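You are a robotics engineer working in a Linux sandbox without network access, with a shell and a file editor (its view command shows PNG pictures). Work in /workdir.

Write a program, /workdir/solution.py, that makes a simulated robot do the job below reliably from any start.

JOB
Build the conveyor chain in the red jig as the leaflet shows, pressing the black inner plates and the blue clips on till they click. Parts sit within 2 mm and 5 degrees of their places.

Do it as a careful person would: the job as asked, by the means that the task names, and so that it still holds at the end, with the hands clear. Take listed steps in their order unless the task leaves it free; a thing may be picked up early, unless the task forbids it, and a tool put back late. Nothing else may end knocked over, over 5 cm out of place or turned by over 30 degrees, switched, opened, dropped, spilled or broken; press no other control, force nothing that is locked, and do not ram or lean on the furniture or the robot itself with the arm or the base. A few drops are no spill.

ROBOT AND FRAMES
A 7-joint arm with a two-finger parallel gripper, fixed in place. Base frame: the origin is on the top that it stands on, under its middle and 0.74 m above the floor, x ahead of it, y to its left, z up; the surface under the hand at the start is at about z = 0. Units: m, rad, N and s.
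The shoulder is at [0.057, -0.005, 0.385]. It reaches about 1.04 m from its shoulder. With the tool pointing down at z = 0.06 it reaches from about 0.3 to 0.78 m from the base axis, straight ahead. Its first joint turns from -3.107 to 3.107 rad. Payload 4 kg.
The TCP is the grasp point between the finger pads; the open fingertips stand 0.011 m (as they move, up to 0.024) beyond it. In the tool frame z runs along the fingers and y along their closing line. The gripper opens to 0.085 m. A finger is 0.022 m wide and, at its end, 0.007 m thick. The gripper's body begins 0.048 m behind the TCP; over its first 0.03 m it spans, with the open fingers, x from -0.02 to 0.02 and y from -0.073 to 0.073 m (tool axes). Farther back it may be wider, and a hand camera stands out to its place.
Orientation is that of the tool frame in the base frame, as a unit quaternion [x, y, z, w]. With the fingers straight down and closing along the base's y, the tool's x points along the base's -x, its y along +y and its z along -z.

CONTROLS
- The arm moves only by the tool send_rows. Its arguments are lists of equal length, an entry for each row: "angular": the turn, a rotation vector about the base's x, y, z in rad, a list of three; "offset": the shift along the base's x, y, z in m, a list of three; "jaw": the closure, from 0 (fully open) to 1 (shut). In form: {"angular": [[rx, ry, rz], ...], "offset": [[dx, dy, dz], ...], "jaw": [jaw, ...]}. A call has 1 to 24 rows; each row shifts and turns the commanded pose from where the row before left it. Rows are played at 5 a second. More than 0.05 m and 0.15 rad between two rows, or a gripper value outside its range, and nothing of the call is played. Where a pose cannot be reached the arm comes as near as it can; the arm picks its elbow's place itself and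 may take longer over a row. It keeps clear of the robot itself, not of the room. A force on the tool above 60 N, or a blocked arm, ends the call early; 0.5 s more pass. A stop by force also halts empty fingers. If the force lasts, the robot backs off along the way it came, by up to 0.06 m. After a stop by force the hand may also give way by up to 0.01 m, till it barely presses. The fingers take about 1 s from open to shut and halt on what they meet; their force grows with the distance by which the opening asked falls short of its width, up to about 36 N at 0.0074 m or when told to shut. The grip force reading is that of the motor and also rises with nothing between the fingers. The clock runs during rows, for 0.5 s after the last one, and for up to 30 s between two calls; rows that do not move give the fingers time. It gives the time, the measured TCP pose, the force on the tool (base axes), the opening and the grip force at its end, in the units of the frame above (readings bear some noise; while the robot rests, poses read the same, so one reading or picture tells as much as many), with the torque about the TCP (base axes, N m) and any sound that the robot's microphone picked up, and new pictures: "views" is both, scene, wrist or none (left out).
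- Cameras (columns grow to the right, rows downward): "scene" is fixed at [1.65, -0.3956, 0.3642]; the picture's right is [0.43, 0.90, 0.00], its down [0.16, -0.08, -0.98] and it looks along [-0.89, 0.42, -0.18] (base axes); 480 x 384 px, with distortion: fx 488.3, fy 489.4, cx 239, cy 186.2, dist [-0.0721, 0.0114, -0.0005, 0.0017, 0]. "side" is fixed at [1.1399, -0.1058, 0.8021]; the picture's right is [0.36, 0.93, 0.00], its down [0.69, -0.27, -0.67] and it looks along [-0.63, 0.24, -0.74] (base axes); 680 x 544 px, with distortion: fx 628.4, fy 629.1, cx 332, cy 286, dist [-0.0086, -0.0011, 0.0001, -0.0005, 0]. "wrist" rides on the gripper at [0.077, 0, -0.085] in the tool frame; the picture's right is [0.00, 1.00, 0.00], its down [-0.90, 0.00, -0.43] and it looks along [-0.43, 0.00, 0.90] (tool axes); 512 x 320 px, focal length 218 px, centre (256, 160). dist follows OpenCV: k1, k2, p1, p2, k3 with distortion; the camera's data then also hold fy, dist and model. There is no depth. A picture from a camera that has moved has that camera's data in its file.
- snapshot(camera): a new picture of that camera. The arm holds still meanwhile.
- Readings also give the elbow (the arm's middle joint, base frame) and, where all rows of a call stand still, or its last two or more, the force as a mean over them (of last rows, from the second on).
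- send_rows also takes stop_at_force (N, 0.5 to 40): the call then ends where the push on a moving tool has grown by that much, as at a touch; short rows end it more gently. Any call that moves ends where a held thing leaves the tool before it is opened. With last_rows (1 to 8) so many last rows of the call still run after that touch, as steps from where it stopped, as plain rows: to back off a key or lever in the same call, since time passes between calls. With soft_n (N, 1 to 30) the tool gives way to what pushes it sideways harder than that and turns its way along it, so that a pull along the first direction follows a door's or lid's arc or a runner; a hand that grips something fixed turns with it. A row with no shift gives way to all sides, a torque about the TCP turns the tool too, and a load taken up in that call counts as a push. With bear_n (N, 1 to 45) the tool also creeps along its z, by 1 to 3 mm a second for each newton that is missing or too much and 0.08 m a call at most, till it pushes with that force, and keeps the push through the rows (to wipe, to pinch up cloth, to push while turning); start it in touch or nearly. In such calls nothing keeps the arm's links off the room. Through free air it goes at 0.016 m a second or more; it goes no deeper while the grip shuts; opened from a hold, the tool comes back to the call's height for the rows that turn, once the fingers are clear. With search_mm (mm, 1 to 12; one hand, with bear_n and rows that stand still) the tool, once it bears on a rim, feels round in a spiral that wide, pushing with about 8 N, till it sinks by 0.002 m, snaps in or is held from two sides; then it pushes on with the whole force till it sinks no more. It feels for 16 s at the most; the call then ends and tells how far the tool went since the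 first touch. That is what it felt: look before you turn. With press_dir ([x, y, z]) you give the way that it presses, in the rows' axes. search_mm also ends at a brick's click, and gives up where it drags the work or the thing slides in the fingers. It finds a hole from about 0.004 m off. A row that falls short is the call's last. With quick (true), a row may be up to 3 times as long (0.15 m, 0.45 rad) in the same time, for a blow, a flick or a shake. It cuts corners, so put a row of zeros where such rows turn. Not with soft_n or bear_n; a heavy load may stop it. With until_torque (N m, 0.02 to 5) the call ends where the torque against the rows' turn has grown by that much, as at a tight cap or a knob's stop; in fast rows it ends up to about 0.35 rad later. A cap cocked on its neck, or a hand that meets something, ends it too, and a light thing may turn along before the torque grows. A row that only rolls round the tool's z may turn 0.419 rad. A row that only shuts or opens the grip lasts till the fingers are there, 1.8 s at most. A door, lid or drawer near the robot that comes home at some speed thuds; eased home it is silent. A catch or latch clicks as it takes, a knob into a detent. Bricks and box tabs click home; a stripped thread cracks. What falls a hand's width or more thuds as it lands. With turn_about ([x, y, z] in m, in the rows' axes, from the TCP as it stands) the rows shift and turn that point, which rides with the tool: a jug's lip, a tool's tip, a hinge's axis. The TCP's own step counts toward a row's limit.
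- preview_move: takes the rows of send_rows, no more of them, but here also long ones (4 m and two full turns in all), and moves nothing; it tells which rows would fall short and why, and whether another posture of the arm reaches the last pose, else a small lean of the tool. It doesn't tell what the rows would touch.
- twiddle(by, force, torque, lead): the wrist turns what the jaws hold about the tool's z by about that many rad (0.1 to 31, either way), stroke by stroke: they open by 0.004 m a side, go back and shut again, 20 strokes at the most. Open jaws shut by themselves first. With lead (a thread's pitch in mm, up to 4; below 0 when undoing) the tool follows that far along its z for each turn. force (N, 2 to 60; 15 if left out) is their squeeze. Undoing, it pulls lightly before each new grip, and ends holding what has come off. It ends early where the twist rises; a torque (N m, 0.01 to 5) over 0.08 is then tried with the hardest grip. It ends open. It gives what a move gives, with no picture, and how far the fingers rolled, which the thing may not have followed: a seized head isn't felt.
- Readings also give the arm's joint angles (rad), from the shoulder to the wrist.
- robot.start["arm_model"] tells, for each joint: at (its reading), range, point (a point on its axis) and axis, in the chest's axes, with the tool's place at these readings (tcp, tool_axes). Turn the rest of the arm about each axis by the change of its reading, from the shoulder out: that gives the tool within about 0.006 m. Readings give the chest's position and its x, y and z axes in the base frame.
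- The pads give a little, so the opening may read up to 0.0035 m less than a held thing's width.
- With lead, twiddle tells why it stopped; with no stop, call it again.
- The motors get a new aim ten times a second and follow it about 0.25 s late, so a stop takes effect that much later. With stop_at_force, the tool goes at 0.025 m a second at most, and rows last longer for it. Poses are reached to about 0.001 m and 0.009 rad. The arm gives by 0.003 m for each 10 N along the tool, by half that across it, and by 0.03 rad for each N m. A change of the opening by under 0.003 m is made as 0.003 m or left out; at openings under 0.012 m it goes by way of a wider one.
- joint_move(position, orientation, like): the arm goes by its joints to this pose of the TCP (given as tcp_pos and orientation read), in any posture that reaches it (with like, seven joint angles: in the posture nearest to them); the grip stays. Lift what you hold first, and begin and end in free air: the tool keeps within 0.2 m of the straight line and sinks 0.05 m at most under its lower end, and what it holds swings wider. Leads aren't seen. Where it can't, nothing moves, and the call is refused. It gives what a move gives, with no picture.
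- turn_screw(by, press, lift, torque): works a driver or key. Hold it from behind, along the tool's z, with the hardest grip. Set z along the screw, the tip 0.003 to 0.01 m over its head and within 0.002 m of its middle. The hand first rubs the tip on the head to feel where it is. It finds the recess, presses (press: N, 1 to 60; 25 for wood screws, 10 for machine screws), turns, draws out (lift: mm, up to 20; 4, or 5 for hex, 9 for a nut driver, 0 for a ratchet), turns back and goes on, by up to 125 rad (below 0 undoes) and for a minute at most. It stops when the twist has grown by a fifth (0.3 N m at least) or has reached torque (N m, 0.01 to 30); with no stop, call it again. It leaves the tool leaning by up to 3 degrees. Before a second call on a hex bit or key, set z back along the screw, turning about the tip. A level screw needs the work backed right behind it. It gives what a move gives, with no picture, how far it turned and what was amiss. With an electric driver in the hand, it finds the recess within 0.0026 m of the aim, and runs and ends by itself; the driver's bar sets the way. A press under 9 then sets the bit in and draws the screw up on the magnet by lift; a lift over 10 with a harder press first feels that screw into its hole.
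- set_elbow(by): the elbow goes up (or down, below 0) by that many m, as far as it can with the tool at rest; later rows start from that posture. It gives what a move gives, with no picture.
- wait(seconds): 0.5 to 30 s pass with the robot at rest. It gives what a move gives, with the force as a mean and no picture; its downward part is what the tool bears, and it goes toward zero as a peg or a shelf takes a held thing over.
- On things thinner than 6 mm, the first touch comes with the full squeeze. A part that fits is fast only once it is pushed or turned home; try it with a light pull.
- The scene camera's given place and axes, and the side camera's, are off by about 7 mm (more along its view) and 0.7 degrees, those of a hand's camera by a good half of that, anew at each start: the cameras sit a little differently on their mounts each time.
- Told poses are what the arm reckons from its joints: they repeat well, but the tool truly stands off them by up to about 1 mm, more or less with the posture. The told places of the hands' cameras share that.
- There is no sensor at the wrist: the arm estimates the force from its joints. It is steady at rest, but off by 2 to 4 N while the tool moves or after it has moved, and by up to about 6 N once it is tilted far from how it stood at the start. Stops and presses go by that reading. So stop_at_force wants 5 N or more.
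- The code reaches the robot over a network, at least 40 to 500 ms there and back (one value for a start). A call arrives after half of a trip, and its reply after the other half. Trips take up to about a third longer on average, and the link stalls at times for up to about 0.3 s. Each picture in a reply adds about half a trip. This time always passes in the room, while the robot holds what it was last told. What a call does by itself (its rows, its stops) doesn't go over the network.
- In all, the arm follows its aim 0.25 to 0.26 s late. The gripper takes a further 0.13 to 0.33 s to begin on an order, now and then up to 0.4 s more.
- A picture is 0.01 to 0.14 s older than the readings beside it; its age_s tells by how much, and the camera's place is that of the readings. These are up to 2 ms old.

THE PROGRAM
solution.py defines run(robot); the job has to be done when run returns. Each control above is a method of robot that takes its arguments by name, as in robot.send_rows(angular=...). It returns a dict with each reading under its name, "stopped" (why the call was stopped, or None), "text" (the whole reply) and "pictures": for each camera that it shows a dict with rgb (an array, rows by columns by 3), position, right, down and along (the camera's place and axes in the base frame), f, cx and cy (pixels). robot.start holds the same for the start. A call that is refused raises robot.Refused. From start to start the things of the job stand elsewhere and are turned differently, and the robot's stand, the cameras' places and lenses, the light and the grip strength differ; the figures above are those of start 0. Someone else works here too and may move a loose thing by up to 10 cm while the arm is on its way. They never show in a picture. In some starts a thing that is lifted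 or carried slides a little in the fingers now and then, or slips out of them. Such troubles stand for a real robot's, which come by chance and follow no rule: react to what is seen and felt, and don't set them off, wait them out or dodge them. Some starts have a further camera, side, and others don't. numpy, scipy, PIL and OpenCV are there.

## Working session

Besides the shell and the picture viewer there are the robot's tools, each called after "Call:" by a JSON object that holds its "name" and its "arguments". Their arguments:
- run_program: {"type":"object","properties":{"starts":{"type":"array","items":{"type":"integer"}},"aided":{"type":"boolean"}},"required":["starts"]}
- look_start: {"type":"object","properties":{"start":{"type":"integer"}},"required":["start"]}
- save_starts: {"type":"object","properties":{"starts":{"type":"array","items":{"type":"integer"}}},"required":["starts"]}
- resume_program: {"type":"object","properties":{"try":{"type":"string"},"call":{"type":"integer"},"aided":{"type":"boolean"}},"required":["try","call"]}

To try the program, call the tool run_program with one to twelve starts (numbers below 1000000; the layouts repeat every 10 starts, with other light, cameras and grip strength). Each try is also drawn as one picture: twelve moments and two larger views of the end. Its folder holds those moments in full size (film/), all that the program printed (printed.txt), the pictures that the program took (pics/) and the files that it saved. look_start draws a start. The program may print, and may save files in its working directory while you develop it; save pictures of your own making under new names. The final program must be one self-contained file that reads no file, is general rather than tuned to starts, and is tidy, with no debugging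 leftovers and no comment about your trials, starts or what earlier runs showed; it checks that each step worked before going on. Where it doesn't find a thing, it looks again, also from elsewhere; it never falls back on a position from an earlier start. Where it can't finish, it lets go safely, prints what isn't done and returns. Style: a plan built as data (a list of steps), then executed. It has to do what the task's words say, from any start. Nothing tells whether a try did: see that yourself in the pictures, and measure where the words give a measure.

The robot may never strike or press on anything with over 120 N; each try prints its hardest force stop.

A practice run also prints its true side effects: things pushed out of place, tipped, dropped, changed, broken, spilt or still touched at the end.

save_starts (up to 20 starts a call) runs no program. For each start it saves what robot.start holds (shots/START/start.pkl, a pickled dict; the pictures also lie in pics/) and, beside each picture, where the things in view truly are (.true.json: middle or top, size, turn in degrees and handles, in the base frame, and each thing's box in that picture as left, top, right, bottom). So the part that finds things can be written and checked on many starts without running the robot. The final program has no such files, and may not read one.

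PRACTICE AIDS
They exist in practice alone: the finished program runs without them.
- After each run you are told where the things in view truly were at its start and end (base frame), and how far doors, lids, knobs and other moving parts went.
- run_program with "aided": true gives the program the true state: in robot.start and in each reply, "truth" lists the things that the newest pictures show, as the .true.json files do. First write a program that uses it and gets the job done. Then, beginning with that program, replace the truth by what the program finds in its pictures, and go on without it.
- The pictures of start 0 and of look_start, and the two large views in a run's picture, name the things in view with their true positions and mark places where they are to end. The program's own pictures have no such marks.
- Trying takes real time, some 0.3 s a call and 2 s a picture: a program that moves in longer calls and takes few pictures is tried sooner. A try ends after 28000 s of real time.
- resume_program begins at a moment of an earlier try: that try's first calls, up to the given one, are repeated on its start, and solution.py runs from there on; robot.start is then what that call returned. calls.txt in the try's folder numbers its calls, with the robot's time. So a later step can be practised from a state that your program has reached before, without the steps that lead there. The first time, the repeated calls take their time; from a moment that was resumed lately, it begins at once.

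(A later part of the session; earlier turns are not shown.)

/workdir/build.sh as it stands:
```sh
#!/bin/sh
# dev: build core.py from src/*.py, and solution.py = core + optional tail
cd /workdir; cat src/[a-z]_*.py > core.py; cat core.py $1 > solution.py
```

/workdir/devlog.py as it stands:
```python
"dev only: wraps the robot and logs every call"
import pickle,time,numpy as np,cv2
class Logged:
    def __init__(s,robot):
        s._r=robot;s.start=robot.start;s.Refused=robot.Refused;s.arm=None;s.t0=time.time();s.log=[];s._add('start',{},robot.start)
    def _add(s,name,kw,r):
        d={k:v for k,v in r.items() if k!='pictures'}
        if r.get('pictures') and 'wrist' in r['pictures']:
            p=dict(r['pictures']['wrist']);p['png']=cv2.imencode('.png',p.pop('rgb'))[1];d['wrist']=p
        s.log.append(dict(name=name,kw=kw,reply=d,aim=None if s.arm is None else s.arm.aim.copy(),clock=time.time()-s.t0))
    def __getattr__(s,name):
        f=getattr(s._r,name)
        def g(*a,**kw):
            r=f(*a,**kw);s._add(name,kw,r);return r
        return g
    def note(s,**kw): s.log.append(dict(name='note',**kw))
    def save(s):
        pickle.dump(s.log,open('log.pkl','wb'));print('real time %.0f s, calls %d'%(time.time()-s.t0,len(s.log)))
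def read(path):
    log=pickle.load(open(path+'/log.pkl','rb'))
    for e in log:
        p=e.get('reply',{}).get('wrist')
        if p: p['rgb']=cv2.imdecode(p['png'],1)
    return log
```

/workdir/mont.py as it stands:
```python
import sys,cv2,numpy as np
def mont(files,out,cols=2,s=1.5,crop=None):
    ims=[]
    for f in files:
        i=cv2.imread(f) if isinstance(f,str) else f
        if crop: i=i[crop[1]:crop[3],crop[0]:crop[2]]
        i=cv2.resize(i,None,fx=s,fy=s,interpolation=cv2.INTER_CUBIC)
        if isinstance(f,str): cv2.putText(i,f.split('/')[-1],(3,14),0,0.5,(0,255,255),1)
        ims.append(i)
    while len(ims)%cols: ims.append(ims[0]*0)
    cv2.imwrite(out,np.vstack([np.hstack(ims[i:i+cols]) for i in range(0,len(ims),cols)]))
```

Call:
{"name": "run_program", "arguments": {"starts": [8], "aided": true}}

```text
start 8: the program ran to its end; ended at 39 s after 20 calls; force stops 0; side effects: none; picture: runs/007_start8/film.png
truly, at the start (base frame, m): pin link middle [0.763, 0.265, 0.02], turned 55.0 degrees; outer plate middle [-0.004, 0.234, 0.02], turned -2.0 degrees; pin link middle [0.649, 0.213, 0.02], turned 89.0 degrees; outer plate middle [-0.001, 0.344, 0.02], turned -2.0 degrees; bush link middle [0.4, 0.159, 0.012], turned -32.0 degrees; bush link middle [0.657, 0.357, 0.012], turned -98.0 degrees; bush link middle [0.447, 0.353, 0.012], turned 160.0 degrees; nylon roller middle [0.204, 0.438, 0.008], turned 52.0 degrees; nylon roller middle [0.234, 0.331, 0.008], turned -52.0 degrees; nylon roller middle [0.287, 0.092, 0.008], turned -83.0 degrees; nylon roller middle [0.13, 0.064, 0.008], turned -101.0 degrees; nylon roller middle [0.565, 0.315, 0.008], turned -62.0 degrees; nylon roller middle [0.471, 0.023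, 0.008], turned -165.0 degrees; push-on clip middle [-0.003, 0.289, 0.019], turned -2.0 degrees; push-on clip middle [0.001, 0.399, 0.019], turned -2.0 degrees; inner plate middle [0.101, 0.23, 0.02], turned -2.0 degrees
truly, at the end (base frame, m): pin link middle [0.763, 0.265, 0.02], turned 55.0 degrees; outer plate middle [-0.004, 0.234, 0.02], turned -2.0 degrees; pin link middle [0.649, 0.213, 0.02], turned 89.0 degrees; outer plate middle [-0.001, 0.344, 0.02], turned -2.0 degrees; bush link middle [0.4, 0.159, 0.012], turned -32.0 degrees; bush link middle [0.657, 0.357, 0.012], turned -98.0 degrees; bush link middle [0.447, 0.353, 0.012], turned 160.0 degrees; nylon roller middle [0.204, 0.438, 0.008], turned 52.0 degrees; nylon roller middle [0.234, 0.331, 0.008], turned -52.0 degrees; nylon roller middle [0.287, 0.092, 0.008], turned -83.0 degrees; nylon roller middle [0.13, 0.064, 0.008], turned -101.0 degrees; nylon roller middle [0.565, 0.315, 0.008], turned -62.0 degrees; nylon roller middle [0.471, 0.023, 0.008], turned -165.0 degrees; push-on clip middle [-0.003, 0.289, 0.019], turned -2.0 degrees; push-on clip middle [0.001, 0.399, 0.019], turned -2.0 degrees; inner plate middle [0.101, 0.23, 0.02], turned -2.0 degrees
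first 9.4 [0.26 0.39 0.42] [ 1.1  0.1  0.   1.7 -0.   1.   0. ] [ 1.1  0.1 -0.   1.7  0.   1.  -0. ]
mid 12.6 [0.35 0.22 0.33] [ 0.8  0.1  0.2  2.1 -0.   0.8  0. ] [ 0.7  0.1  0.   2.1  0.   0.8 -0. ]
s 16.0 [0.57 0.21 0.32] [ 0.6  0.4  0.3  1.7 -0.2  0.7  0.2] [ 0.4  0.4  0.   1.7  0.   0.7 -0. ]
s 21.0 [0.1  0.27 0.33] [ 1.1 -0.  -0.3  2.2 -0.   0.9  0. ] [-0.3  0.1 -1.8  2.2  0.2  1.  -0.2]
cal 25.1 [0.38 0.18 0.09] [-0.1  0.8 -0.5  2.1  0.1  0.3  1.7] [-0.2  0.8 -0.5  2.1  0.2  0.3  1.6]
cal 27.7 [0.36 0.22 0.11] [ 0.8  0.7  0.2  2.  -0.1  0.5  0.9] [ 0.7  0.7 -0.   2.   0.2  0.5  0.7]
cal 32.1 [0.34 0.23 0.1 ] [ 1.   0.7  0.4  2.2 -0.7  0.4  0. ] [ 0.7  0.7  0.   2.1  0.   0.3 -0.7]
cal 36.5 [0.36 0.24 0.11] [ 1.1  0.8  0.7  2.2 -1.2  0.6 -1.1] [ 0.6  0.7  0.   2.1 -0.3  0.3 -1.9]
cal 39.0 [0.34 0.28 0.09] [ 1.6  1.   0.9  1.9 -0.7  0.8 -1.5] [ 1.3  0.9  0.5  1.9 -0.2  0.6 -2. ]
real time 32 s, calls 21
```

Call:
{"name": "run_program", "arguments": {"starts": [20,21,22,23,24,5,26,27,29,15], "aided": true}}

```text
start 20: the program ran to its end; ended at 49 s after 24 calls; force stops 0; side effects: none; picture: runs/008_start20/film.png
truly, at the start (base frame, m): pin link middle [0.414, 0.047, 0.02], turned 176.0 degrees; outer plate middle [0.166, 0.126, 0.02], turned -1.0 degrees; pin link middle [0.715, 0.018, 0.02], turned -107.0 degrees; outer plate middle [0.169, 0.236, 0.02], turned -1.0 degrees; bush link middle [0.747, 0.313, 0.012], turned 0.0 degrees; bush link middle [0.787, 0.109, 0.012], turned 100.0 degrees; bush link middle [0.886, 0.21, 0.012], turned 41.0 degrees; nylon roller middle [0.395, 0.27, 0.008], turned -117.0 degrees; nylon roller middle [0.346, 0.341, 0.008], turned -15.0 degrees; nylon roller middle [0.642, 0.228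, 0.008], turned -166.0 degrees; nylon roller middle [0.723, 0.249, 0.008], turned -95.0 degrees; nylon roller middle [0.549, 0.299, 0.008], turned 109.0 degrees; nylon roller middle [0.589, 0.372, 0.008], turned -138.0 degrees; push-on clip middle [0.168, 0.181, 0.019], turned -1.0 degrees; push-on clip middle [0.17, 0.291, 0.019], turned -1.0 degrees; inner plate middle [0.272, 0.124, 0.02], turned -1.0 degrees
truly, at the end (base frame, m): pin link middle [0.414, 0.047, 0.02], turned 176.0 degrees; outer plate middle [0.166, 0.126, 0.02], turned -1.0 degrees; pin link middle [0.715, 0.018, 0.02], turned -107.0 degrees; outer plate middle [0.169, 0.236, 0.02], turned -1.0 degrees; bush link middle [0.747, 0.313, 0.012], turned 0.0 degrees; bush link middle [0.787, 0.109, 0.012], turned 100.0 degrees; bush link middle [0.886, 0.21, 0.012], turned 41.0 degrees; nylon roller middle [0.395, 0.27, 0.008], turned -117.0 degrees; nylon roller middle [0.346, 0.341, 0.008], turned -15.0 degrees; nylon roller middle [0.642, 0.228, 0.008], turned -166.0 degrees; nylon roller middle [0.723, 0.249, 0.008], turned -95.0 degrees; nylon roller middle [0.549, 0.299, 0.008], turned 109.0 degrees; nylon roller middle [0.589, 0.372, 0.008], turned -138.0 degrees; push-on clip middle [0.168, 0.181, 0.019], turned -1.0 degrees; push-on clip middle [0.17, 0.291, 0.019], turned -1.0 degrees; inner plate middle [0.272, 0.124, 0.02], turned -1.0 degrees
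first 16.9 [0.19 0.42 0.42] [ 1.2  0.2 -0.5  1.8  0.8  1.1 -1.6] [ 0.9  0.2 -0.9  1.9  0.8  1.1 -1.6]
mid 21.4 [0.45 0.16 0.32] [ 0.4  0.1  0.   2.1 -0.   0.6  0. ] [ 0.4  0.1  0.   2.1  0.   0.6 -0. ]
s 25.4 [0.71 0.17 0.32] [ 0.3  0.7  0.1  1.2 -0.   0.9  0. ] [0.3 0.7 0.  1.2 0.  0.9 0. ]
s 30.3 [0.26 0.21 0.33] [ 0.6  0.  -0.2  2.1  0.   1.  -0. ] [ 0.8  0.   0.   2.1  0.   1.  -0. ]
cal 34.4 [0.5  0.13 0.09] [-0.2  0.9 -0.5  1.9  0.   0.4  1.5] [-0.1  0.9 -0.3  1.9 -0.4  0.4  1.8]
cal 36.9 [0.5  0.18 0.11] [0.4 0.8 0.  1.7 0.1 0.7 1. ] [0.4 0.8 0.  1.7 0.1 0.7 1. ]
cal 41.3 [0.47 0.18 0.1 ] [ 0.7  0.8  0.3  2.  -0.5  0.3 -0. ] [ 0.5  0.7 -0.   2.   0.2  0.3 -0.7]
cal 45.8 [0.5  0.17 0.11] [ 0.6  0.9  0.6  1.8 -1.   0.8 -0.9] [ 0.2  0.8  0.   1.8 -0.5  0.5 -1.3]
cal 48.6 [0.48 0.23 0.09] [ 1.2  1.1  0.9  1.7 -0.6  0.8 -1.4] [ 1.   1.   0.5  1.6 -0.1  0.7 -1.8]
real time 45 s, calls 25

start 21: the program ran to its end; ended at 42 s after 20 calls; force stops 0; side effects: none; picture: runs/008_start21/film.png
truly, at the start (base frame, m): pin link middle [0.127, -0.264, 0.02], turned -176.0 degrees; outer plate middle [0.842, -0.129, 0.02], turned -174.0 degrees; pin link middle [0.417, -0.313, 0.02], turned -168.0 degrees; outer plate middle [0.853, -0.238, 0.02], turned -174.0 degrees; bush link middle [0.2, -0.247, 0.012], turned -82.0 degrees; bush link middle [0.479, -0.077, 0.012], turned 81.0 degrees; bush link middle [0.265, -0.245, 0.012], turned 123.0 degrees; nylon roller middle [0.627, -0.052, 0.008], turned 38.0 degrees; nylon roller middle [0.242, -0.161, 0.008], turned 127.0 degrees; nylon roller middle [0.567, -0.342, 0.008], turned 33.0 degrees; nylon roller middle [0.386, -0.076, 0.008], turned 100.0 degrees; nylon roller middle [0.352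, 0.017, 0.008], turned 55.0 degrees; nylon roller middle [0.577, -0.093, 0.008], turned -155.0 degrees; push-on clip middle [0.847, -0.183, 0.019], turned -174.0 degrees; push-on clip middle [0.858, -0.293, 0.019], turned -174.0 degrees; inner plate middle [0.736, -0.139, 0.02], turned -174.0 degrees
truly, at the end (base frame, m): pin link middle [0.127, -0.264, 0.02], turned -176.0 degrees; outer plate middle [0.842, -0.129, 0.02], turned -174.0 degrees; pin link middle [0.417, -0.313, 0.02], turned -168.0 degrees; outer plate middle [0.853, -0.238, 0.02], turned -174.0 degrees; bush link middle [0.2, -0.247, 0.012], turned -82.0 degrees; bush link middle [0.479, -0.077, 0.012], turned 81.0 degrees; bush link middle [0.265, -0.245, 0.012], turned 123.0 degrees; nylon roller middle [0.627, -0.052, 0.008], turned 38.0 degrees; nylon roller middle [0.242, -0.161, 0.008], turned 127.0 degrees; nylon roller middle [0.567, -0.342, 0.008], turned 33.0 degrees; nylon roller middle [0.386, -0.076, 0.008], turned 100.0 degrees; nylon roller middle [0.352, 0.017, 0.008], turned 55.0 degrees; nylon roller middle [0.577, -0.093, 0.008], turned -155.0 degrees; push-on clip middle [0.847, -0.183, 0.019], turned -174.0 degrees; push-on clip middle [0.858, -0.293, 0.019], turned -174.0 degrees; inner plate middle [0.736, -0.139, 0.02], turned -174.0 degrees
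first 10.4 [ 0.45 -0.2   0.42] [-0.4  0.1  0.1  1.7 -0.   1.   0. ] [-0.5  0.1 -0.   1.7  0.   1.  -0. ]
mid 13.1 [ 0.44 -0.16  0.32] [-0.4  0.1  0.   2.1 -0.   0.6  0. ] [-0.4  0.1  0.   2.1  0.   0.6  0. ]
s 16.9 [ 0.71 -0.16  0.32] [-0.3  0.7 -0.1  1.2  0.   0.9 -0. ] [-0.2  0.7 -0.   1.2  0.   0.9 -0. ]
s 21.9 [ 0.25 -0.2   0.33] [-0.6 -0.   0.2  2.1 -0.   1.   0. ] [-0.8  0.   0.   2.1  0.   1.  -0. ]
cal 27.0 [ 0.48 -0.23  0.09] [-1.   0.9 -0.4  1.7  0.   0.7  1.9] [-1.   1.  -0.5  1.7  0.1  0.7  1.8]
cal 30.0 [ 0.5  -0.17  0.11] [-0.2  0.8  0.1  1.9  0.4  0.5  1.4] [-0.2  0.8 -0.   1.9  0.5  0.5  1.3]
cal 34.5 [ 0.47 -0.18  0.1 ] [-0.4  0.7  0.   2.  -0.3  0.3  0.8] [-0.5  0.7  0.   2.  -0.3  0.3  0.7]
cal 39.1 [ 0.5  -0.17  0.11] [-0.1  0.9  0.6  1.7 -0.8  0.8 -0.5] [-0.4  0.8  0.   1.7 -0.2  0.6 -1. ]
cal 41.7 [ 0.5  -0.13  0.09] [ 0.5  1.   0.8  1.9 -0.7  0.5 -0.9] [ 0.1  0.8  0.3  1.9  0.4  0.4 -1.9]
real time 38 s, calls 21

start 22: the program ran to its end; ended at 44 s after 20 calls; force stops 0; side effects: none; picture: runs/008_start22/film.png
truly, at the start (base frame, m): pin link middle [0.818, 0.119, 0.02], turned 171.0 degrees; outer plate middle [0.088, 0.246, 0.02], turned -11.0 degrees; pin link middle [0.503, 0.402, 0.02], turned 117.0 degrees; outer plate middle [0.109, 0.354, 0.02], turned -11.0 degrees; bush link middle [0.852, 0.275, 0.012], turned -147.0 degrees; bush link middle [0.718, 0.215, 0.012], turned 29.0 degrees; bush link middle [0.698, 0.307, 0.012], turned 51.0 degrees; nylon roller middle [0.531, 0.169, 0.008], turned 13.0 degrees; nylon roller middle [0.339, 0.096, 0.008], turned 134.0 degrees; nylon roller middle [0.496, 0.313, 0.008], turned -98.0 degrees; nylon roller middle [0.576, 0.084, 0.008], turned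 100.0 degrees; nylon roller middle [0.466, 0.055, 0.008], turned 55.0 degrees; nylon roller middle [0.703, 0.055, 0.008], turned 96.0 degrees; push-on clip middle [0.098, 0.3, 0.019], turned -11.0 degrees; push-on clip middle [0.119, 0.408, 0.019], turned -11.0 degrees; inner plate middle [0.192, 0.226, 0.02], turned -11.0 degrees
truly, at the end (base frame, m): pin link middle [0.818, 0.119, 0.02], turned 171.0 degrees; outer plate middle [0.088, 0.246, 0.02], turned -11.0 degrees; pin link middle [0.503, 0.402, 0.02], turned 117.0 degrees; outer plate middle [0.109, 0.354, 0.02], turned -11.0 degrees; bush link middle [0.852, 0.275, 0.012], turned -147.0 degrees; bush link middle [0.718, 0.215, 0.012], turned 29.0 degrees; bush link middle [0.698, 0.307, 0.012], turned 51.0 degrees; nylon roller middle [0.531, 0.169, 0.008], turned 13.0 degrees; nylon roller middle [0.339, 0.096, 0.008], turned 134.0 degrees; nylon roller middle [0.496, 0.313, 0.008], turned -98.0 degrees; nylon roller middle [0.576, 0.084, 0.008], turned 100.0 degrees; nylon roller middle [0.466, 0.055, 0.008], turned 55.0 degrees; nylon roller middle [0.703, 0.055, 0.008], turned 96.0 degrees; push-on clip middle [0.098, 0.3, 0.019], turned -11.0 degrees; push-on clip middle [0.119, 0.408, 0.019], turned -11.0 degrees; inner plate middle [0.192, 0.226, 0.02], turned -11.0 degrees
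first 11.2 [0.49 0.11 0.42] [ 0.2  0.1 -0.1  1.7  0.   1.  -0. ] [ 0.2  0.1 -0.   1.7  0.   1.   0. ]
mid 14.4 [0.39 0.2  0.32] [ 0.3  0.1 -0.2  2.1  0.   0.6 -0. ] [ 0.5  0.1  0.   2.1  0.   0.6 -0. ]
s 18.4 [0.66 0.21 0.32] [ 0.3  0.6 -0.   1.4  0.   0.8 -0. ] [ 0.3  0.6 -0.   1.4  0.   0.8  0. ]
s 23.5 [0.2  0.26 0.33] [ 0.7  0.1 -0.4  2.1  0.   1.  -0. ] [ 1.1  0.  -0.   2.1  0.   1.   0. ]
cal 27.8 [0.45 0.18 0.09] [-0.2  0.9 -0.5  2.   0.2  0.3  1.2] [-0.2  0.9 -0.5  2.   0.2  0.3  1.2]
cal 30.6 [0.45 0.22 0.11] [ 0.5  0.8 -0.1  1.8  0.3  0.6  0.8] [ 0.6  0.8 -0.   1.8  0.1  0.6  0.9]
cal 35.3 [0.43 0.23 0.11] [ 0.7  0.8  0.2  1.9 -0.3  0.5 -0.3] [ 0.6  0.8 -0.   1.9  0.   0.5 -0.6]
cal 40.0 [0.45 0.22 0.11] [ 0.6  0.8  0.3  2.  -1.   0.6 -1. ] [ 0.4  0.8 -0.   2.  -0.6  0.4 -1.4]
cal 43.1 [0.43 0.28 0.09] [ 1.3  1.   0.8  1.7 -0.5  0.8 -1.6] [ 1.2  1.   0.5  1.7 -0.1  0.7 -1.9]
real time 39 s, calls 21

start 23: the program ran to its end; ended at 39 s after 20 calls; force stops 0; side effects: none; picture: runs/008_start23/film.png
truly, at the start (base frame, m): pin link middle [0.59, 0.324, 0.02], turned -102.0 degrees; outer plate middle [0.025, 0.25, 0.02], turned -13.0 degrees; pin link middle [0.675, 0.146, 0.02], turned -94.0 degrees; outer plate middle [0.05, 0.357, 0.02], turned -13.0 degrees; bush link middle [0.747, 0.046, 0.012], turned -28.0 degrees; bush link middle [0.413, 0.355, 0.012], turned -149.0 degrees; bush link middle [0.751, 0.137, 0.012], turned 144.0 degrees; nylon roller middle [0.324, 0.304, 0.008], turned -5.0 degrees; nylon roller middle [0.434, 0.289, 0.008], turned -68.0 degrees; nylon roller middle [0.258, 0.039, 0.008], turned -105.0 degrees; nylon roller middle [0.504, 0.304, 0.008], turned -144.0 degrees; nylon roller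 middle [0.698, 0.264, 0.008], turned -26.0 degrees; nylon roller middle [0.794, 0.255, 0.008], turned -5.0 degrees; push-on clip middle [0.038, 0.303, 0.019], turned -13.0 degrees; push-on clip middle [0.063, 0.41, 0.019], turned -13.0 degrees; inner plate middle [0.128, 0.225, 0.02], turned -13.0 degrees
truly, at the end (base frame, m): pin link middle [0.59, 0.324, 0.02], turned -102.0 degrees; outer plate middle [0.025, 0.25, 0.02], turned -13.0 degrees; pin link middle [0.675, 0.146, 0.02], turned -94.0 degrees; outer plate middle [0.05, 0.357, 0.02], turned -13.0 degrees; bush link middle [0.747, 0.046, 0.012], turned -28.0 degrees; bush link middle [0.413, 0.355, 0.012], turned -149.0 degrees; bush link middle [0.751, 0.137, 0.012], turned 144.0 degrees; nylon roller middle [0.324, 0.304, 0.008], turned -5.0 degrees; nylon roller middle [0.434, 0.289, 0.008], turned -68.0 degrees; nylon roller middle [0.258, 0.039, 0.008], turned -105.0 degrees; nylon roller middle [0.504, 0.304, 0.008], turned -144.0 degrees; nylon roller middle [0.698, 0.264, 0.008], turned -26.0 degrees; nylon roller middle [0.794, 0.255, 0.008], turned -5.0 degrees; push-on clip middle [0.038, 0.303, 0.019], turned -13.0 degrees; push-on clip middle [0.063, 0.41, 0.019], turned -13.0 degrees; inner plate middle [0.128, 0.225, 0.02], turned -13.0 degrees
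first 9.1 [0.25 0.4  0.42] [ 1.1  0.1  0.   1.7 -0.   1.   0. ] [1.1 0.1 0.  1.7 0.  1.  0. ]
mid 12.3 [0.39 0.23 0.33] [ 0.8  0.2  0.2  2.  -0.1  0.8  0.1] [ 0.6  0.2 -0.   2.   0.   0.8 -0. ]
s 15.7 [0.61 0.21 0.32] [ 0.5  0.5  0.3  1.5 -0.2  0.8  0.2] [ 0.4  0.5 -0.   1.5  0.   0.8  0. ]
s 20.5 [0.14 0.27 0.33] [ 1.  -0.  -0.3  2.1  0.   1.   0. ] [-0.3  0.1 -1.7  2.1  0.2  1.  -0.2]
cal 24.5 [0.4  0.18 0.09] [-0.1  0.8 -0.5  2.2 -0.1  0.1  1.4] [-0.2  0.8 -0.6  2.2  0.4  0.1  1. ]
cal 26.9 [0.4  0.23 0.11] [0.7 0.7 0.1 1.9 0.1 0.5 0.9] [0.6 0.7 0.  1.9 0.2 0.5 0.8]
cal 31.3 [0.38 0.23 0.11] [ 0.9  0.7  0.4  2.  -0.6  0.5 -0.1] [ 0.6  0.7 -0.   2.   0.   0.4 -0.6]
cal 35.7 [0.4  0.22 0.11] [ 0.7  0.7  0.5  2.1 -1.2  0.6 -0.8] [ 0.4  0.7 -0.   2.1 -0.8  0.3 -1.2]
cal 38.5 [0.38 0.28 0.09] [ 1.5  1.   0.9  1.8 -0.6  0.8 -1.6] [ 1.3  0.9  0.5  1.8 -0.1  0.7 -1.9]
real time 34 s, calls 21

start 24: the program ran to its end; ended at 48 s after 20 calls; force stops 0; side effects: none; picture: runs/008_start24/film.png
truly, at the start (base frame, m): pin link middle [0.771, -0.415, 0.02], turned -135.0 degrees; outer plate middle [0.266, 0.121, 0.02], turned -58.0 degrees; pin link middle [0.686, -0.214, 0.02], turned 130.0 degrees; outer plate middle [0.359, 0.179, 0.02], turned -58.0 degrees; bush link middle [0.494, -0.032, 0.012], turned 137.0 degrees; bush link middle [0.669, -0.301, 0.012], turned -17.0 degrees; bush link middle [0.711, -0.129, 0.012], turned 34.0 degrees; nylon roller middle [0.535, 0.071, 0.008], turned 152.0 degrees; nylon roller middle [0.659, -0.042, 0.008], turned -45.0 degrees; nylon roller middle [0.595, -0.144, 0.008], turned -54.0 degrees; nylon roller middle [0.407, -0.211, 0.008], turned -142.0 degrees; nylon roller middle [0.57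, -0.337, 0.008], turned 8.0 degrees; nylon roller middle [0.554, -0.098, 0.008], turned -48.0 degrees; push-on clip middle [0.312, 0.15, 0.019], turned -58.0 degrees; push-on clip middle [0.406, 0.208, 0.019], turned -58.0 degrees; inner plate middle [0.322, 0.031, 0.02], turned -58.0 degrees
truly, at the end (base frame, m): pin link middle [0.771, -0.415, 0.02], turned -135.0 degrees; outer plate middle [0.266, 0.121, 0.02], turned -58.0 degrees; pin link middle [0.686, -0.214, 0.02], turned 130.0 degrees; outer plate middle [0.359, 0.179, 0.02], turned -58.0 degrees; bush link middle [0.494, -0.032, 0.012], turned 137.0 degrees; bush link middle [0.669, -0.301, 0.012], turned -17.0 degrees; bush link middle [0.711, -0.129, 0.012], turned 34.0 degrees; nylon roller middle [0.535, 0.071, 0.008], turned 152.0 degrees; nylon roller middle [0.659, -0.042, 0.008], turned -45.0 degrees; nylon roller middle [0.595, -0.144, 0.008], turned -54.0 degrees; nylon roller middle [0.407, -0.211, 0.008], turned -142.0 degrees; nylon roller middle [0.57, -0.337, 0.008], turned 8.0 degrees; nylon roller middle [0.554, -0.098, 0.008], turned -48.0 degrees; push-on clip middle [0.312, 0.15, 0.019], turned -58.0 degrees; push-on clip middle [0.406, 0.208, 0.019], turned -58.0 degrees; inner plate middle [0.322, 0.031, 0.02], turned -58.0 degrees
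first 10.2 [ 0.28 -0.38  0.42] [-1.1  0.1 -0.   1.7  0.   1.  -0. ] [-1.1  0.1 -0.   1.7  0.   1.  -0. ]
mid 14.9 [ 0.5  -0.2   0.32] [-0.6  0.3 -0.3  1.9  0.1  0.6 -0.1] [-0.4  0.3  0.   1.9  0.   0.6  0. ]
s 18.8 [ 0.62 -0.31  0.32] [-0.6  0.6 -0.2  1.3  0.2  0.8 -0.1] [-0.5  0.6  0.   1.3  0.   0.8  0. ]
s 24.4 [0.32 0.05 0.33] [-0.4 -0.  -0.6  2.1 -0.   1.   0. ] [-1.5  0.1 -1.8  2.2  0.2  1.  -0.2]
cal 29.3 [ 0.44 -0.19  0.09] [-1.1  0.9 -0.6  2.   0.3  0.3  1.2] [-1.1  0.9 -0.5  2.   0.2  0.3  1.3]
cal 32.6 [ 0.48 -0.15  0.11] [-0.4  0.8 -0.2  1.8  0.4  0.6  0.7] [-0.3  0.8 -0.   1.8  0.2  0.6  0.9]
cal 37.9 [ 0.47 -0.14  0.11] [-0.2  0.7  0.1  1.9 -0.2  0.5 -0.3] [-0.3  0.7  0.   1.9  0.   0.5 -0.5]
cal 43.1 [ 0.47 -0.16  0.11] [-0.4  0.8  0.2  2.  -0.9  0.5 -1. ] [-0.5  0.8 -0.   2.  -0.6  0.4 -1.3]
cal 46.7 [ 0.5  -0.1   0.09] [ 0.4  1.   0.7  1.8 -0.4  0.7 -1.6] [ 0.3  0.9  0.5  1.7 -0.1  0.7 -1.8]
real time 44 s, calls 21

start 5: the program ran to its end; ended at 43 s after 20 calls; force stops 0; side effects: none; picture: runs/008_start5/film.png
truly, at the start (base frame, m): pin link middle [0.709, -0.293, 0.02], turned -67.0 degrees; outer plate middle [0.263, 0.111, 0.02], turned -45.0 degrees; pin link middle [0.645, -0.503, 0.02], turned -112.0 degrees; outer plate middle [0.34, 0.189, 0.02], turned -45.0 degrees; bush link middle [0.803, -0.193, 0.012], turned -75.0 degrees; bush link middle [0.393, -0.23, 0.012], turned -116.0 degrees; bush link middle [0.62, -0.342, 0.012], turned -90.0 degrees; nylon roller middle [0.455, 0.307, 0.008], turned -85.0 degrees; nylon roller middle [0.625, -0.158, 0.008], turned -62.0 degrees; nylon roller middle [0.447, 0.031, 0.008], turned -104.0 degrees; nylon roller middle [0.332, -0.196, 0.008], turned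 44.0 degrees; nylon roller middle [0.505, -0.017, 0.008], turned -82.0 degrees; nylon roller middle [0.522, -0.093, 0.008], turned -111.0 degrees; push-on clip middle [0.301, 0.15, 0.019], turned -45.0 degrees; push-on clip middle [0.379, 0.228, 0.019], turned -45.0 degrees; inner plate middle [0.338, 0.036, 0.02], turned -45.0 degrees
truly, at the end (base frame, m): pin link middle [0.709, -0.293, 0.02], turned -67.0 degrees; outer plate middle [0.263, 0.111, 0.02], turned -45.0 degrees; pin link middle [0.645, -0.503, 0.02], turned -112.0 degrees; outer plate middle [0.34, 0.189, 0.02], turned -45.0 degrees; bush link middle [0.803, -0.193, 0.012], turned -75.0 degrees; bush link middle [0.393, -0.23, 0.012], turned -116.0 degrees; bush link middle [0.62, -0.342, 0.012], turned -90.0 degrees; nylon roller middle [0.455, 0.307, 0.008], turned -85.0 degrees; nylon roller middle [0.625, -0.158, 0.008], turned -62.0 degrees; nylon roller middle [0.447, 0.031, 0.008], turned -104.0 degrees; nylon roller middle [0.332, -0.196, 0.008], turned 44.0 degrees; nylon roller middle [0.505, -0.017, 0.008], turned -82.0 degrees; nylon roller middle [0.522, -0.093, 0.008], turned -111.0 degrees; push-on clip middle [0.301, 0.15, 0.019], turned -45.0 degrees; push-on clip middle [0.379, 0.228, 0.019], turned -45.0 degrees; inner plate middle [0.338, 0.036, 0.02], turned -45.0 degrees
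first 10.1 [ 0.34 -0.34  0.42] [-1.   0.1 -0.1  1.7  0.   1.  -0. ] [-0.9  0.1 -0.   1.7  0.   1.  -0. ]
mid 13.9 [ 0.43 -0.13  0.32] [-0.6  0.1 -0.3  2.1  0.1  0.6 -0.1] [-0.3  0.1 -0.   2.1  0.   0.6 -0. ]
s 17.8 [ 0.62 -0.31  0.32] [-0.6  0.6 -0.2  1.3  0.1  0.9 -0.1] [-0.5  0.6  0.   1.3  0.   0.8 -0. ]
s 22.9 [0.33 0.04 0.33] [-0.4 -0.  -0.5  2.1 -0.   1.   0. ] [-1.5  0.1 -1.8  2.2  0.2  1.  -0.2]
cal 27.2 [ 0.45 -0.19  0.09] [-1.1  0.9 -0.6  2.   0.3  0.3  1.2] [-0.9  0.8 -0.3  2.  -0.4  0.4  1.9]
cal 30.0 [ 0.48 -0.16  0.11] [-0.4  0.8 -0.2  1.8  0.3  0.6  0.8] [-0.3  0.8 -0.   1.8  0.2  0.6  1. ]
cal 34.7 [ 0.47 -0.14  0.11] [-0.2  0.8  0.2  1.9 -0.2  0.5 -0.2] [-0.3  0.8  0.   1.9  0.   0.5 -0.5]
cal 39.4 [ 0.48 -0.16  0.11] [-0.3  0.8  0.3  2.  -0.9  0.6 -1. ] [-0.5  0.8  0.   2.  -0.6  0.4 -1.3]
cal 42.5 [ 0.5  -0.1   0.09] [ 0.4  1.   0.7  1.7 -0.4  0.7 -1.6] [ 0.3  0.9  0.5  1.7 -0.1  0.7 -1.8]
real time 38 s, calls 21

start 26: the program ran to its end; ended at 39 s after 20 calls; force stops 0; side effects: none; picture: runs/008_start26/film.png
truly, at the start (base frame, m): pin link middle [0.765, 0.096, 0.02], turned -52.0 degrees; outer plate middle [0.172, 0.202, 0.02], turned 11.0 degrees; pin link middle [0.83, 0.222, 0.02], turned -5.0 degrees; outer plate middle [0.152, 0.31, 0.02], turned 11.0 degrees; bush link middle [0.76, 0.43, 0.012], turned -88.0 degrees; bush link middle [0.503, 0.334, 0.012], turned -170.0 degrees; bush link middle [0.623, 0.061, 0.012], turned 84.0 degrees; nylon roller middle [0.494, 0.068, 0.008], turned -113.0 degrees; nylon roller middle [0.71, 0.178, 0.008], turned 58.0 degrees; nylon roller middle [0.379, 0.337, 0.008], turned -149.0 degrees; nylon roller middle [0.416, 0.08, 0.008], turned -8.0 degrees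; nylon roller middle [0.546, 0.268, 0.008], turned 0.0 degrees; nylon roller middle [0.619, 0.373, 0.008], turned 117.0 degrees; push-on clip middle [0.162, 0.256, 0.019], turned 11.0 degrees; push-on clip middle [0.141, 0.364, 0.019], turned 11.0 degrees; inner plate middle [0.277, 0.222, 0.02], turned 11.0 degrees
truly, at the end (base frame, m): pin link middle [0.765, 0.096, 0.02], turned -52.0 degrees; outer plate middle [0.172, 0.202, 0.02], turned 11.0 degrees; pin link middle [0.83, 0.222, 0.02], turned -5.0 degrees; outer plate middle [0.152, 0.31, 0.02], turned 11.0 degrees; bush link middle [0.76, 0.43, 0.012], turned -88.0 degrees; bush link middle [0.503, 0.334, 0.012], turned -170.0 degrees; bush link middle [0.623, 0.061, 0.012], turned 84.0 degrees; nylon roller middle [0.494, 0.068, 0.008], turned -113.0 degrees; nylon roller middle [0.71, 0.178, 0.008], turned 58.0 degrees; nylon roller middle [0.379, 0.337, 0.008], turned -149.0 degrees; nylon roller middle [0.416, 0.08, 0.008], turned -8.0 degrees; nylon roller middle [0.546, 0.268, 0.008], turned 0.0 degrees; nylon roller middle [0.619, 0.373, 0.008], turned 117.0 degrees; push-on clip middle [0.162, 0.256, 0.019], turned 11.0 degrees; push-on clip middle [0.141, 0.364, 0.019], turned 11.0 degrees; inner plate middle [0.277, 0.222, 0.02], turned 11.0 degrees
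first 10.1 [0.47 0.16 0.42] [ 0.3  0.1 -0.   1.7  0.   1.  -0. ] [ 0.4  0.1 -0.   1.7  0.   1.   0. ]
mid 12.6 [0.44 0.15 0.32] [ 0.3  0.1 -0.   2.1  0.   0.6 -0. ] [ 0.4  0.1 -0.   2.1  0.   0.6 -0. ]
s 16.3 [0.71 0.16 0.32] [ 0.3  0.7  0.   1.2 -0.   0.9  0. ] [ 0.2  0.7 -0.   1.2  0.   0.9 -0. ]
s 21.1 [0.25 0.2  0.33] [ 0.6  0.  -0.3  2.1  0.   1.   0. ] [ 0.8  0.  -0.   2.1  0.   1.  -0. ]
cal 25.1 [0.5  0.13 0.09] [-0.3  0.9 -0.5  1.9  0.   0.4  1.5] [-0.1  0.8 -0.3  1.9 -0.4  0.4  1.9]
cal 27.5 [0.5  0.17 0.11] [0.4 0.8 0.  1.7 0.1 0.6 1. ] [ 0.4  0.8 -0.   1.7  0.2  0.6  1. ]
cal 31.9 [0.47 0.18 0.1 ] [ 0.7  0.7  0.3  2.  -0.5  0.3 -0. ] [ 0.5  0.7 -0.   2.   0.3  0.3 -0.7]
cal 36.3 [0.5  0.17 0.11] [ 0.6  0.8  0.5  1.9 -1.   0.8 -0.9] [ 0.2  0.8 -0.   1.9 -0.5  0.5 -1.3]
cal 39.1 [0.48 0.23 0.09] [ 1.2  1.1  0.9  1.7 -0.6  0.8 -1.4] [ 1.   1.   0.5  1.7 -0.1  0.7 -1.8]
real time 33 s, calls 21

start 27: the program ran to its end; ended at 42 s after 20 calls; force stops 0; side effects: none; picture: runs/008_start27/film.png
truly, at the start (base frame, m): pin link middle [0.759, 0.258, 0.02], turned 46.0 degrees; outer plate middle [0.148, 0.244, 0.02], turned -19.0 degrees; pin link middle [0.847, 0.387, 0.02], turned 58.0 degrees; outer plate middle [0.184, 0.348, 0.02], turned -19.0 degrees; bush link middle [0.628, 0.313, 0.012], turned -176.0 degrees; bush link middle [0.729, 0.067, 0.012], turned -72.0 degrees; bush link middle [0.524, 0.035, 0.012], turned -103.0 degrees; nylon roller middle [0.445, 0.348, 0.008], turned 123.0 degrees; nylon roller middle [0.533, 0.444, 0.008], turned 51.0 degrees; nylon roller middle [0.533, 0.311, 0.008], turned -139.0 degrees; nylon roller middle [0.355, 0.125, 0.008], turned 12.0 degrees; nylon roller middle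 [0.668, 0.435, 0.008], turned -20.0 degrees; nylon roller middle [0.539, 0.136, 0.008], turned 120.0 degrees; push-on clip middle [0.166, 0.296, 0.019], turned -19.0 degrees; push-on clip middle [0.203, 0.4, 0.019], turned -19.0 degrees; inner plate middle [0.248, 0.209, 0.02], turned -19.0 degrees
truly, at the end (base frame, m): pin link middle [0.759, 0.258, 0.02], turned 46.0 degrees; outer plate middle [0.148, 0.244, 0.02], turned -19.0 degrees; pin link middle [0.847, 0.387, 0.02], turned 58.0 degrees; outer plate middle [0.184, 0.348, 0.02], turned -19.0 degrees; bush link middle [0.628, 0.313, 0.012], turned -176.0 degrees; bush link middle [0.729, 0.067, 0.012], turned -72.0 degrees; bush link middle [0.524, 0.035, 0.012], turned -103.0 degrees; nylon roller middle [0.445, 0.348, 0.008], turned 123.0 degrees; nylon roller middle [0.533, 0.444, 0.008], turned 51.0 degrees; nylon roller middle [0.533, 0.311, 0.008], turned -139.0 degrees; nylon roller middle [0.355, 0.125, 0.008], turned 12.0 degrees; nylon roller middle [0.668, 0.435, 0.008], turned -20.0 degrees; nylon roller middle [0.539, 0.136, 0.008], turned 120.0 degrees; push-on clip middle [0.166, 0.296, 0.019], turned -19.0 degrees; push-on clip middle [0.203, 0.4, 0.019], turned -19.0 degrees; inner plate middle [0.248, 0.209, 0.02], turned -19.0 degrees
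first 10.3 [0.39 0.29 0.42] [ 0.7  0.1 -0.   1.7  0.   1.  -0. ] [0.7 0.1 0.  1.7 0.  1.  0. ]
mid 13.3 [0.44 0.2  0.32] [ 0.6  0.2  0.1  2.  -0.   0.6  0. ] [ 0.5  0.2  0.   2.   0.   0.6 -0. ]
s 17.2 [0.7  0.21 0.32] [ 0.4  0.7  0.1  1.2 -0.1  0.9  0.1] [0.3 0.7 0.  1.2 0.  0.9 0. ]
s 22.2 [0.24 0.26 0.33] [ 0.8  0.1 -0.2  2.   0.   1.  -0. ] [ 1.   0.1 -0.   2.   0.   1.  -0. ]
cal 26.5 [0.49 0.18 0.09] [-0.1  0.9 -0.4  1.9 -0.   0.4  1.4] [-0.   0.8 -0.3  1.9 -0.4  0.4  1.8]
cal 29.2 [0.49 0.23 0.11] [0.5 0.8 0.  1.7 0.1 0.7 1. ] [0.5 0.8 0.  1.7 0.1 0.7 0.9]
cal 33.8 [0.46 0.23 0.1 ] [ 0.8  0.8  0.4  2.  -0.5  0.4 -0.1] [ 0.6  0.8  0.   1.9  0.3  0.3 -0.8]
cal 38.5 [0.49 0.22 0.11] [ 0.7  0.9  0.6  1.8 -1.1  0.8 -1. ] [ 0.3  0.8 -0.   1.8 -0.5  0.5 -1.4]
cal 41.6 [0.47 0.28 0.09] [ 1.3  1.1  0.9  1.6 -0.6  0.9 -1.5] [ 1.1  1.   0.5  1.6 -0.1  0.8 -1.9]
real time 37 s, calls 21

start 29: the program ran to its end; ended at 43 s after 20 calls; force stops 0; side effects: none; picture: runs/008_start29/film.png
truly, at the start (base frame, m): pin link middle [0.8, 0.035, 0.02], turned 112.0 degrees; outer plate middle [0.171, 0.226, 0.02], turned 8.0 degrees; pin link middle [0.713, 0.174, 0.02], turned 40.0 degrees; outer plate middle [0.156, 0.335, 0.02], turned 8.0 degrees; bush link middle [0.481, 0.066, 0.012], turned 164.0 degrees; bush link middle [0.588, 0.364, 0.012], turned -170.0 degrees; bush link middle [0.765, 0.271, 0.012], turned 117.0 degrees; nylon roller middle [0.561, 0.166, 0.008], turned -32.0 degrees; nylon roller middle [0.408, 0.076, 0.008], turned -154.0 degrees; nylon roller middle [0.502, 0.158, 0.008], turned 149.0 degrees; nylon roller middle [0.84, 0.18, 0.008], turned -143.0 degrees; nylon roller middle [0.447, 0.122, 0.008], turned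 61.0 degrees; nylon roller middle [0.614, 0.436, 0.008], turned 78.0 degrees; push-on clip middle [0.163, 0.28, 0.019], turned 8.0 degrees; push-on clip middle [0.148, 0.389, 0.019], turned 8.0 degrees; inner plate middle [0.276, 0.24, 0.02], turned 8.0 degrees
truly, at the end (base frame, m): pin link middle [0.8, 0.035, 0.02], turned 112.0 degrees; outer plate middle [0.171, 0.226, 0.02], turned 8.0 degrees; pin link middle [0.713, 0.174, 0.02], turned 40.0 degrees; outer plate middle [0.156, 0.335, 0.02], turned 8.0 degrees; bush link middle [0.481, 0.066, 0.012], turned 164.0 degrees; bush link middle [0.588, 0.364, 0.012], turned -170.0 degrees; bush link middle [0.765, 0.271, 0.012], turned 117.0 degrees; nylon roller middle [0.561, 0.166, 0.008], turned -32.0 degrees; nylon roller middle [0.408, 0.076, 0.008], turned -154.0 degrees; nylon roller middle [0.502, 0.158, 0.008], turned 149.0 degrees; nylon roller middle [0.84, 0.18, 0.008], turned -143.0 degrees; nylon roller middle [0.447, 0.122, 0.008], turned 61.0 degrees; nylon roller middle [0.614, 0.436, 0.008], turned 78.0 degrees; push-on clip middle [0.163, 0.28, 0.019], turned 8.0 degrees; push-on clip middle [0.148, 0.389, 0.019], turned 8.0 degrees; inner plate middle [0.276, 0.24, 0.02], turned 8.0 degrees
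first 10.9 [0.43 0.24 0.42] [ 0.5  0.1 -0.1  1.7  0.   1.  -0. ] [0.6 0.1 0.  1.7 0.  1.  0. ]
mid 13.7 [0.44 0.21 0.32] [ 0.5  0.2 -0.   2.   0.   0.6 -0. ] [ 0.5  0.2 -0.   2.   0.   0.6 -0. ]
s 17.7 [0.71 0.22 0.32] [ 0.4  0.7  0.1  1.1 -0.1  0.9  0. ] [ 0.3  0.7  0.   1.1  0.   0.9 -0. ]
s 22.8 [0.25 0.26 0.33] [ 0.7  0.1 -0.2  2.   0.   1.  -0. ] [ 0.9  0.1 -0.   2.   0.   1.   0. ]
cal 27.3 [0.5  0.18 0.09] [-0.1  0.9 -0.5  1.8  0.1  0.4  1.4] [-0.   0.9 -0.3  1.9 -0.4  0.4  1.7]
cal 30.0 [0.5  0.23 0.11] [ 0.5  0.9 -0.   1.6  0.2  0.7  0.9] [ 0.5  0.9 -0.   1.6  0.1  0.7  0.9]
cal 34.6 [0.47 0.23 0.1 ] [ 0.8  0.8  0.3  1.9 -0.4  0.4 -0.2] [ 0.6  0.8 -0.   1.9  0.2  0.3 -0.8]
cal 39.3 [0.5  0.22 0.11] [ 0.6  0.9  0.5  1.8 -1.   0.7 -1. ] [ 0.3  0.8 -0.   1.8 -0.5  0.5 -1.5]
cal 42.4 [0.48 0.28 0.09] [ 1.2  1.1  0.8  1.5 -0.5  0.9 -1.5] [ 1.1  1.   0.5  1.5 -0.1  0.8 -1.9]
real time 36 s, calls 21

start 15: the program ran to its end; ended at 43 s after 20 calls; force stops 0; side effects: none; picture: runs/008_start15/film.png
truly, at the start (base frame, m): pin link middle [0.709, -0.293, 0.02], turned -67.0 degrees; outer plate middle [0.263, 0.111, 0.02], turned -45.0 degrees; pin link middle [0.645, -0.503, 0.02], turned -112.0 degrees; outer plate middle [0.34, 0.189, 0.02], turned -45.0 degrees; bush link middle [0.803, -0.193, 0.012], turned -75.0 degrees; bush link middle [0.393, -0.23, 0.012], turned -116.0 degrees; bush link middle [0.62, -0.342, 0.012], turned -90.0 degrees; nylon roller middle [0.455, 0.307, 0.008], turned -85.0 degrees; nylon roller middle [0.625, -0.158, 0.008], turned -62.0 degrees; nylon roller middle [0.447, 0.031, 0.008], turned -104.0 degrees; nylon roller middle [0.332, -0.196, 0.008], turned 44.0 degrees; nylon roller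 middle [0.505, -0.017, 0.008], turned -82.0 degrees; nylon roller middle [0.522, -0.093, 0.008], turned -111.0 degrees; push-on clip middle [0.301, 0.15, 0.019], turned -45.0 degrees; push-on clip middle [0.379, 0.228, 0.019], turned -45.0 degrees; inner plate middle [0.338, 0.036, 0.02], turned -45.0 degrees
truly, at the end (base frame, m): pin link middle [0.709, -0.293, 0.02], turned -67.0 degrees; outer plate middle [0.263, 0.111, 0.02], turned -45.0 degrees; pin link middle [0.645, -0.503, 0.02], turned -112.0 degrees; outer plate middle [0.34, 0.189, 0.02], turned -45.0 degrees; bush link middle [0.803, -0.193, 0.012], turned -75.0 degrees; bush link middle [0.393, -0.23, 0.012], turned -116.0 degrees; bush link middle [0.62, -0.342, 0.012], turned -90.0 degrees; nylon roller middle [0.455, 0.307, 0.008], turned -85.0 degrees; nylon roller middle [0.625, -0.158, 0.008], turned -62.0 degrees; nylon roller middle [0.447, 0.031, 0.008], turned -104.0 degrees; nylon roller middle [0.332, -0.196, 0.008], turned 44.0 degrees; nylon roller middle [0.505, -0.017, 0.008], turned -82.0 degrees; nylon roller middle [0.522, -0.093, 0.008], turned -111.0 degrees; push-on clip middle [0.301, 0.15, 0.019], turned -45.0 degrees; push-on clip middle [0.379, 0.228, 0.019], turned -45.0 degrees; inner plate middle [0.338, 0.036, 0.02], turned -45.0 degrees
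first 9.6 [ 0.3  -0.37  0.42] [-1.   0.1 -0.   1.7  0.   1.   0. ] [-1.   0.1  0.   1.7  0.   1.  -0. ]
mid 13.7 [ 0.5  -0.2   0.32] [-0.6  0.3 -0.2  1.9  0.1  0.6 -0.1] [-0.4  0.3 -0.   1.9  0.   0.6 -0. ]
s 17.2 [ 0.62 -0.31  0.32] [-0.6  0.6 -0.2  1.3  0.1  0.9 -0.1] [-0.5  0.6  0.   1.3  0.   0.8  0. ]
s 22.4 [0.33 0.05 0.33] [-0.4 -0.  -0.5  2.1 -0.   0.9  0. ] [-1.5  0.1 -1.8  2.2  0.2  1.  -0.2]
cal 26.8 [ 0.45 -0.19  0.09] [-1.1  0.9 -0.6  2.   0.3  0.3  1.2] [-0.9  0.8 -0.3  2.  -0.4  0.4  1.9]
cal 29.6 [ 0.48 -0.15  0.11] [-0.4  0.8 -0.2  1.8  0.3  0.6  0.8] [-0.3  0.8 -0.   1.8  0.2  0.6  1. ]
cal 34.4 [ 0.47 -0.14  0.11] [-0.2  0.8  0.2  1.9 -0.2  0.5 -0.2] [-0.3  0.8 -0.   1.9  0.   0.5 -0.5]
cal 39.2 [ 0.48 -0.16  0.11] [-0.3  0.8  0.3  2.  -0.9  0.6 -1. ] [-0.5  0.8  0.   2.  -0.6  0.4 -1.3]
cal 42.4 [ 0.51 -0.1   0.09] [ 0.4  1.   0.7  1.7 -0.4  0.7 -1.6] [ 0.3  0.9  0.5  1.7 -0.1  0.7 -1.8]
real time 38 s, calls 21
```

```bash
ls /workdir/runs
```

```text
002_start8
003_start0
004_start0
005_start0
006_start0
007_start8
008_start15
008_start20
008_start21
008_start22
008_start23
008_start24
008_start26
008_start27
008_start29
008_start5
```

```bash
cd /workdir
cat > tmp/t2.py <<'E'
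import sys,time,glob;sys.path.insert(0,'/workdir')
from devlog import read
from mont import mont
ims=[]
for d in ['008_start20','007_start8','008_start21','008_start5','008_start24']:
    V=[e['reply']['wrist']['rgb'][...,::-1].copy() for e in read('runs/'+d) if e['name']=='snapshot']
    ims+=V[:1]+V[-8:-5]
mont(ims,'tmp/a.png',4,0.9)
E
python tmp/t2.py
```

```text
(no output)
```

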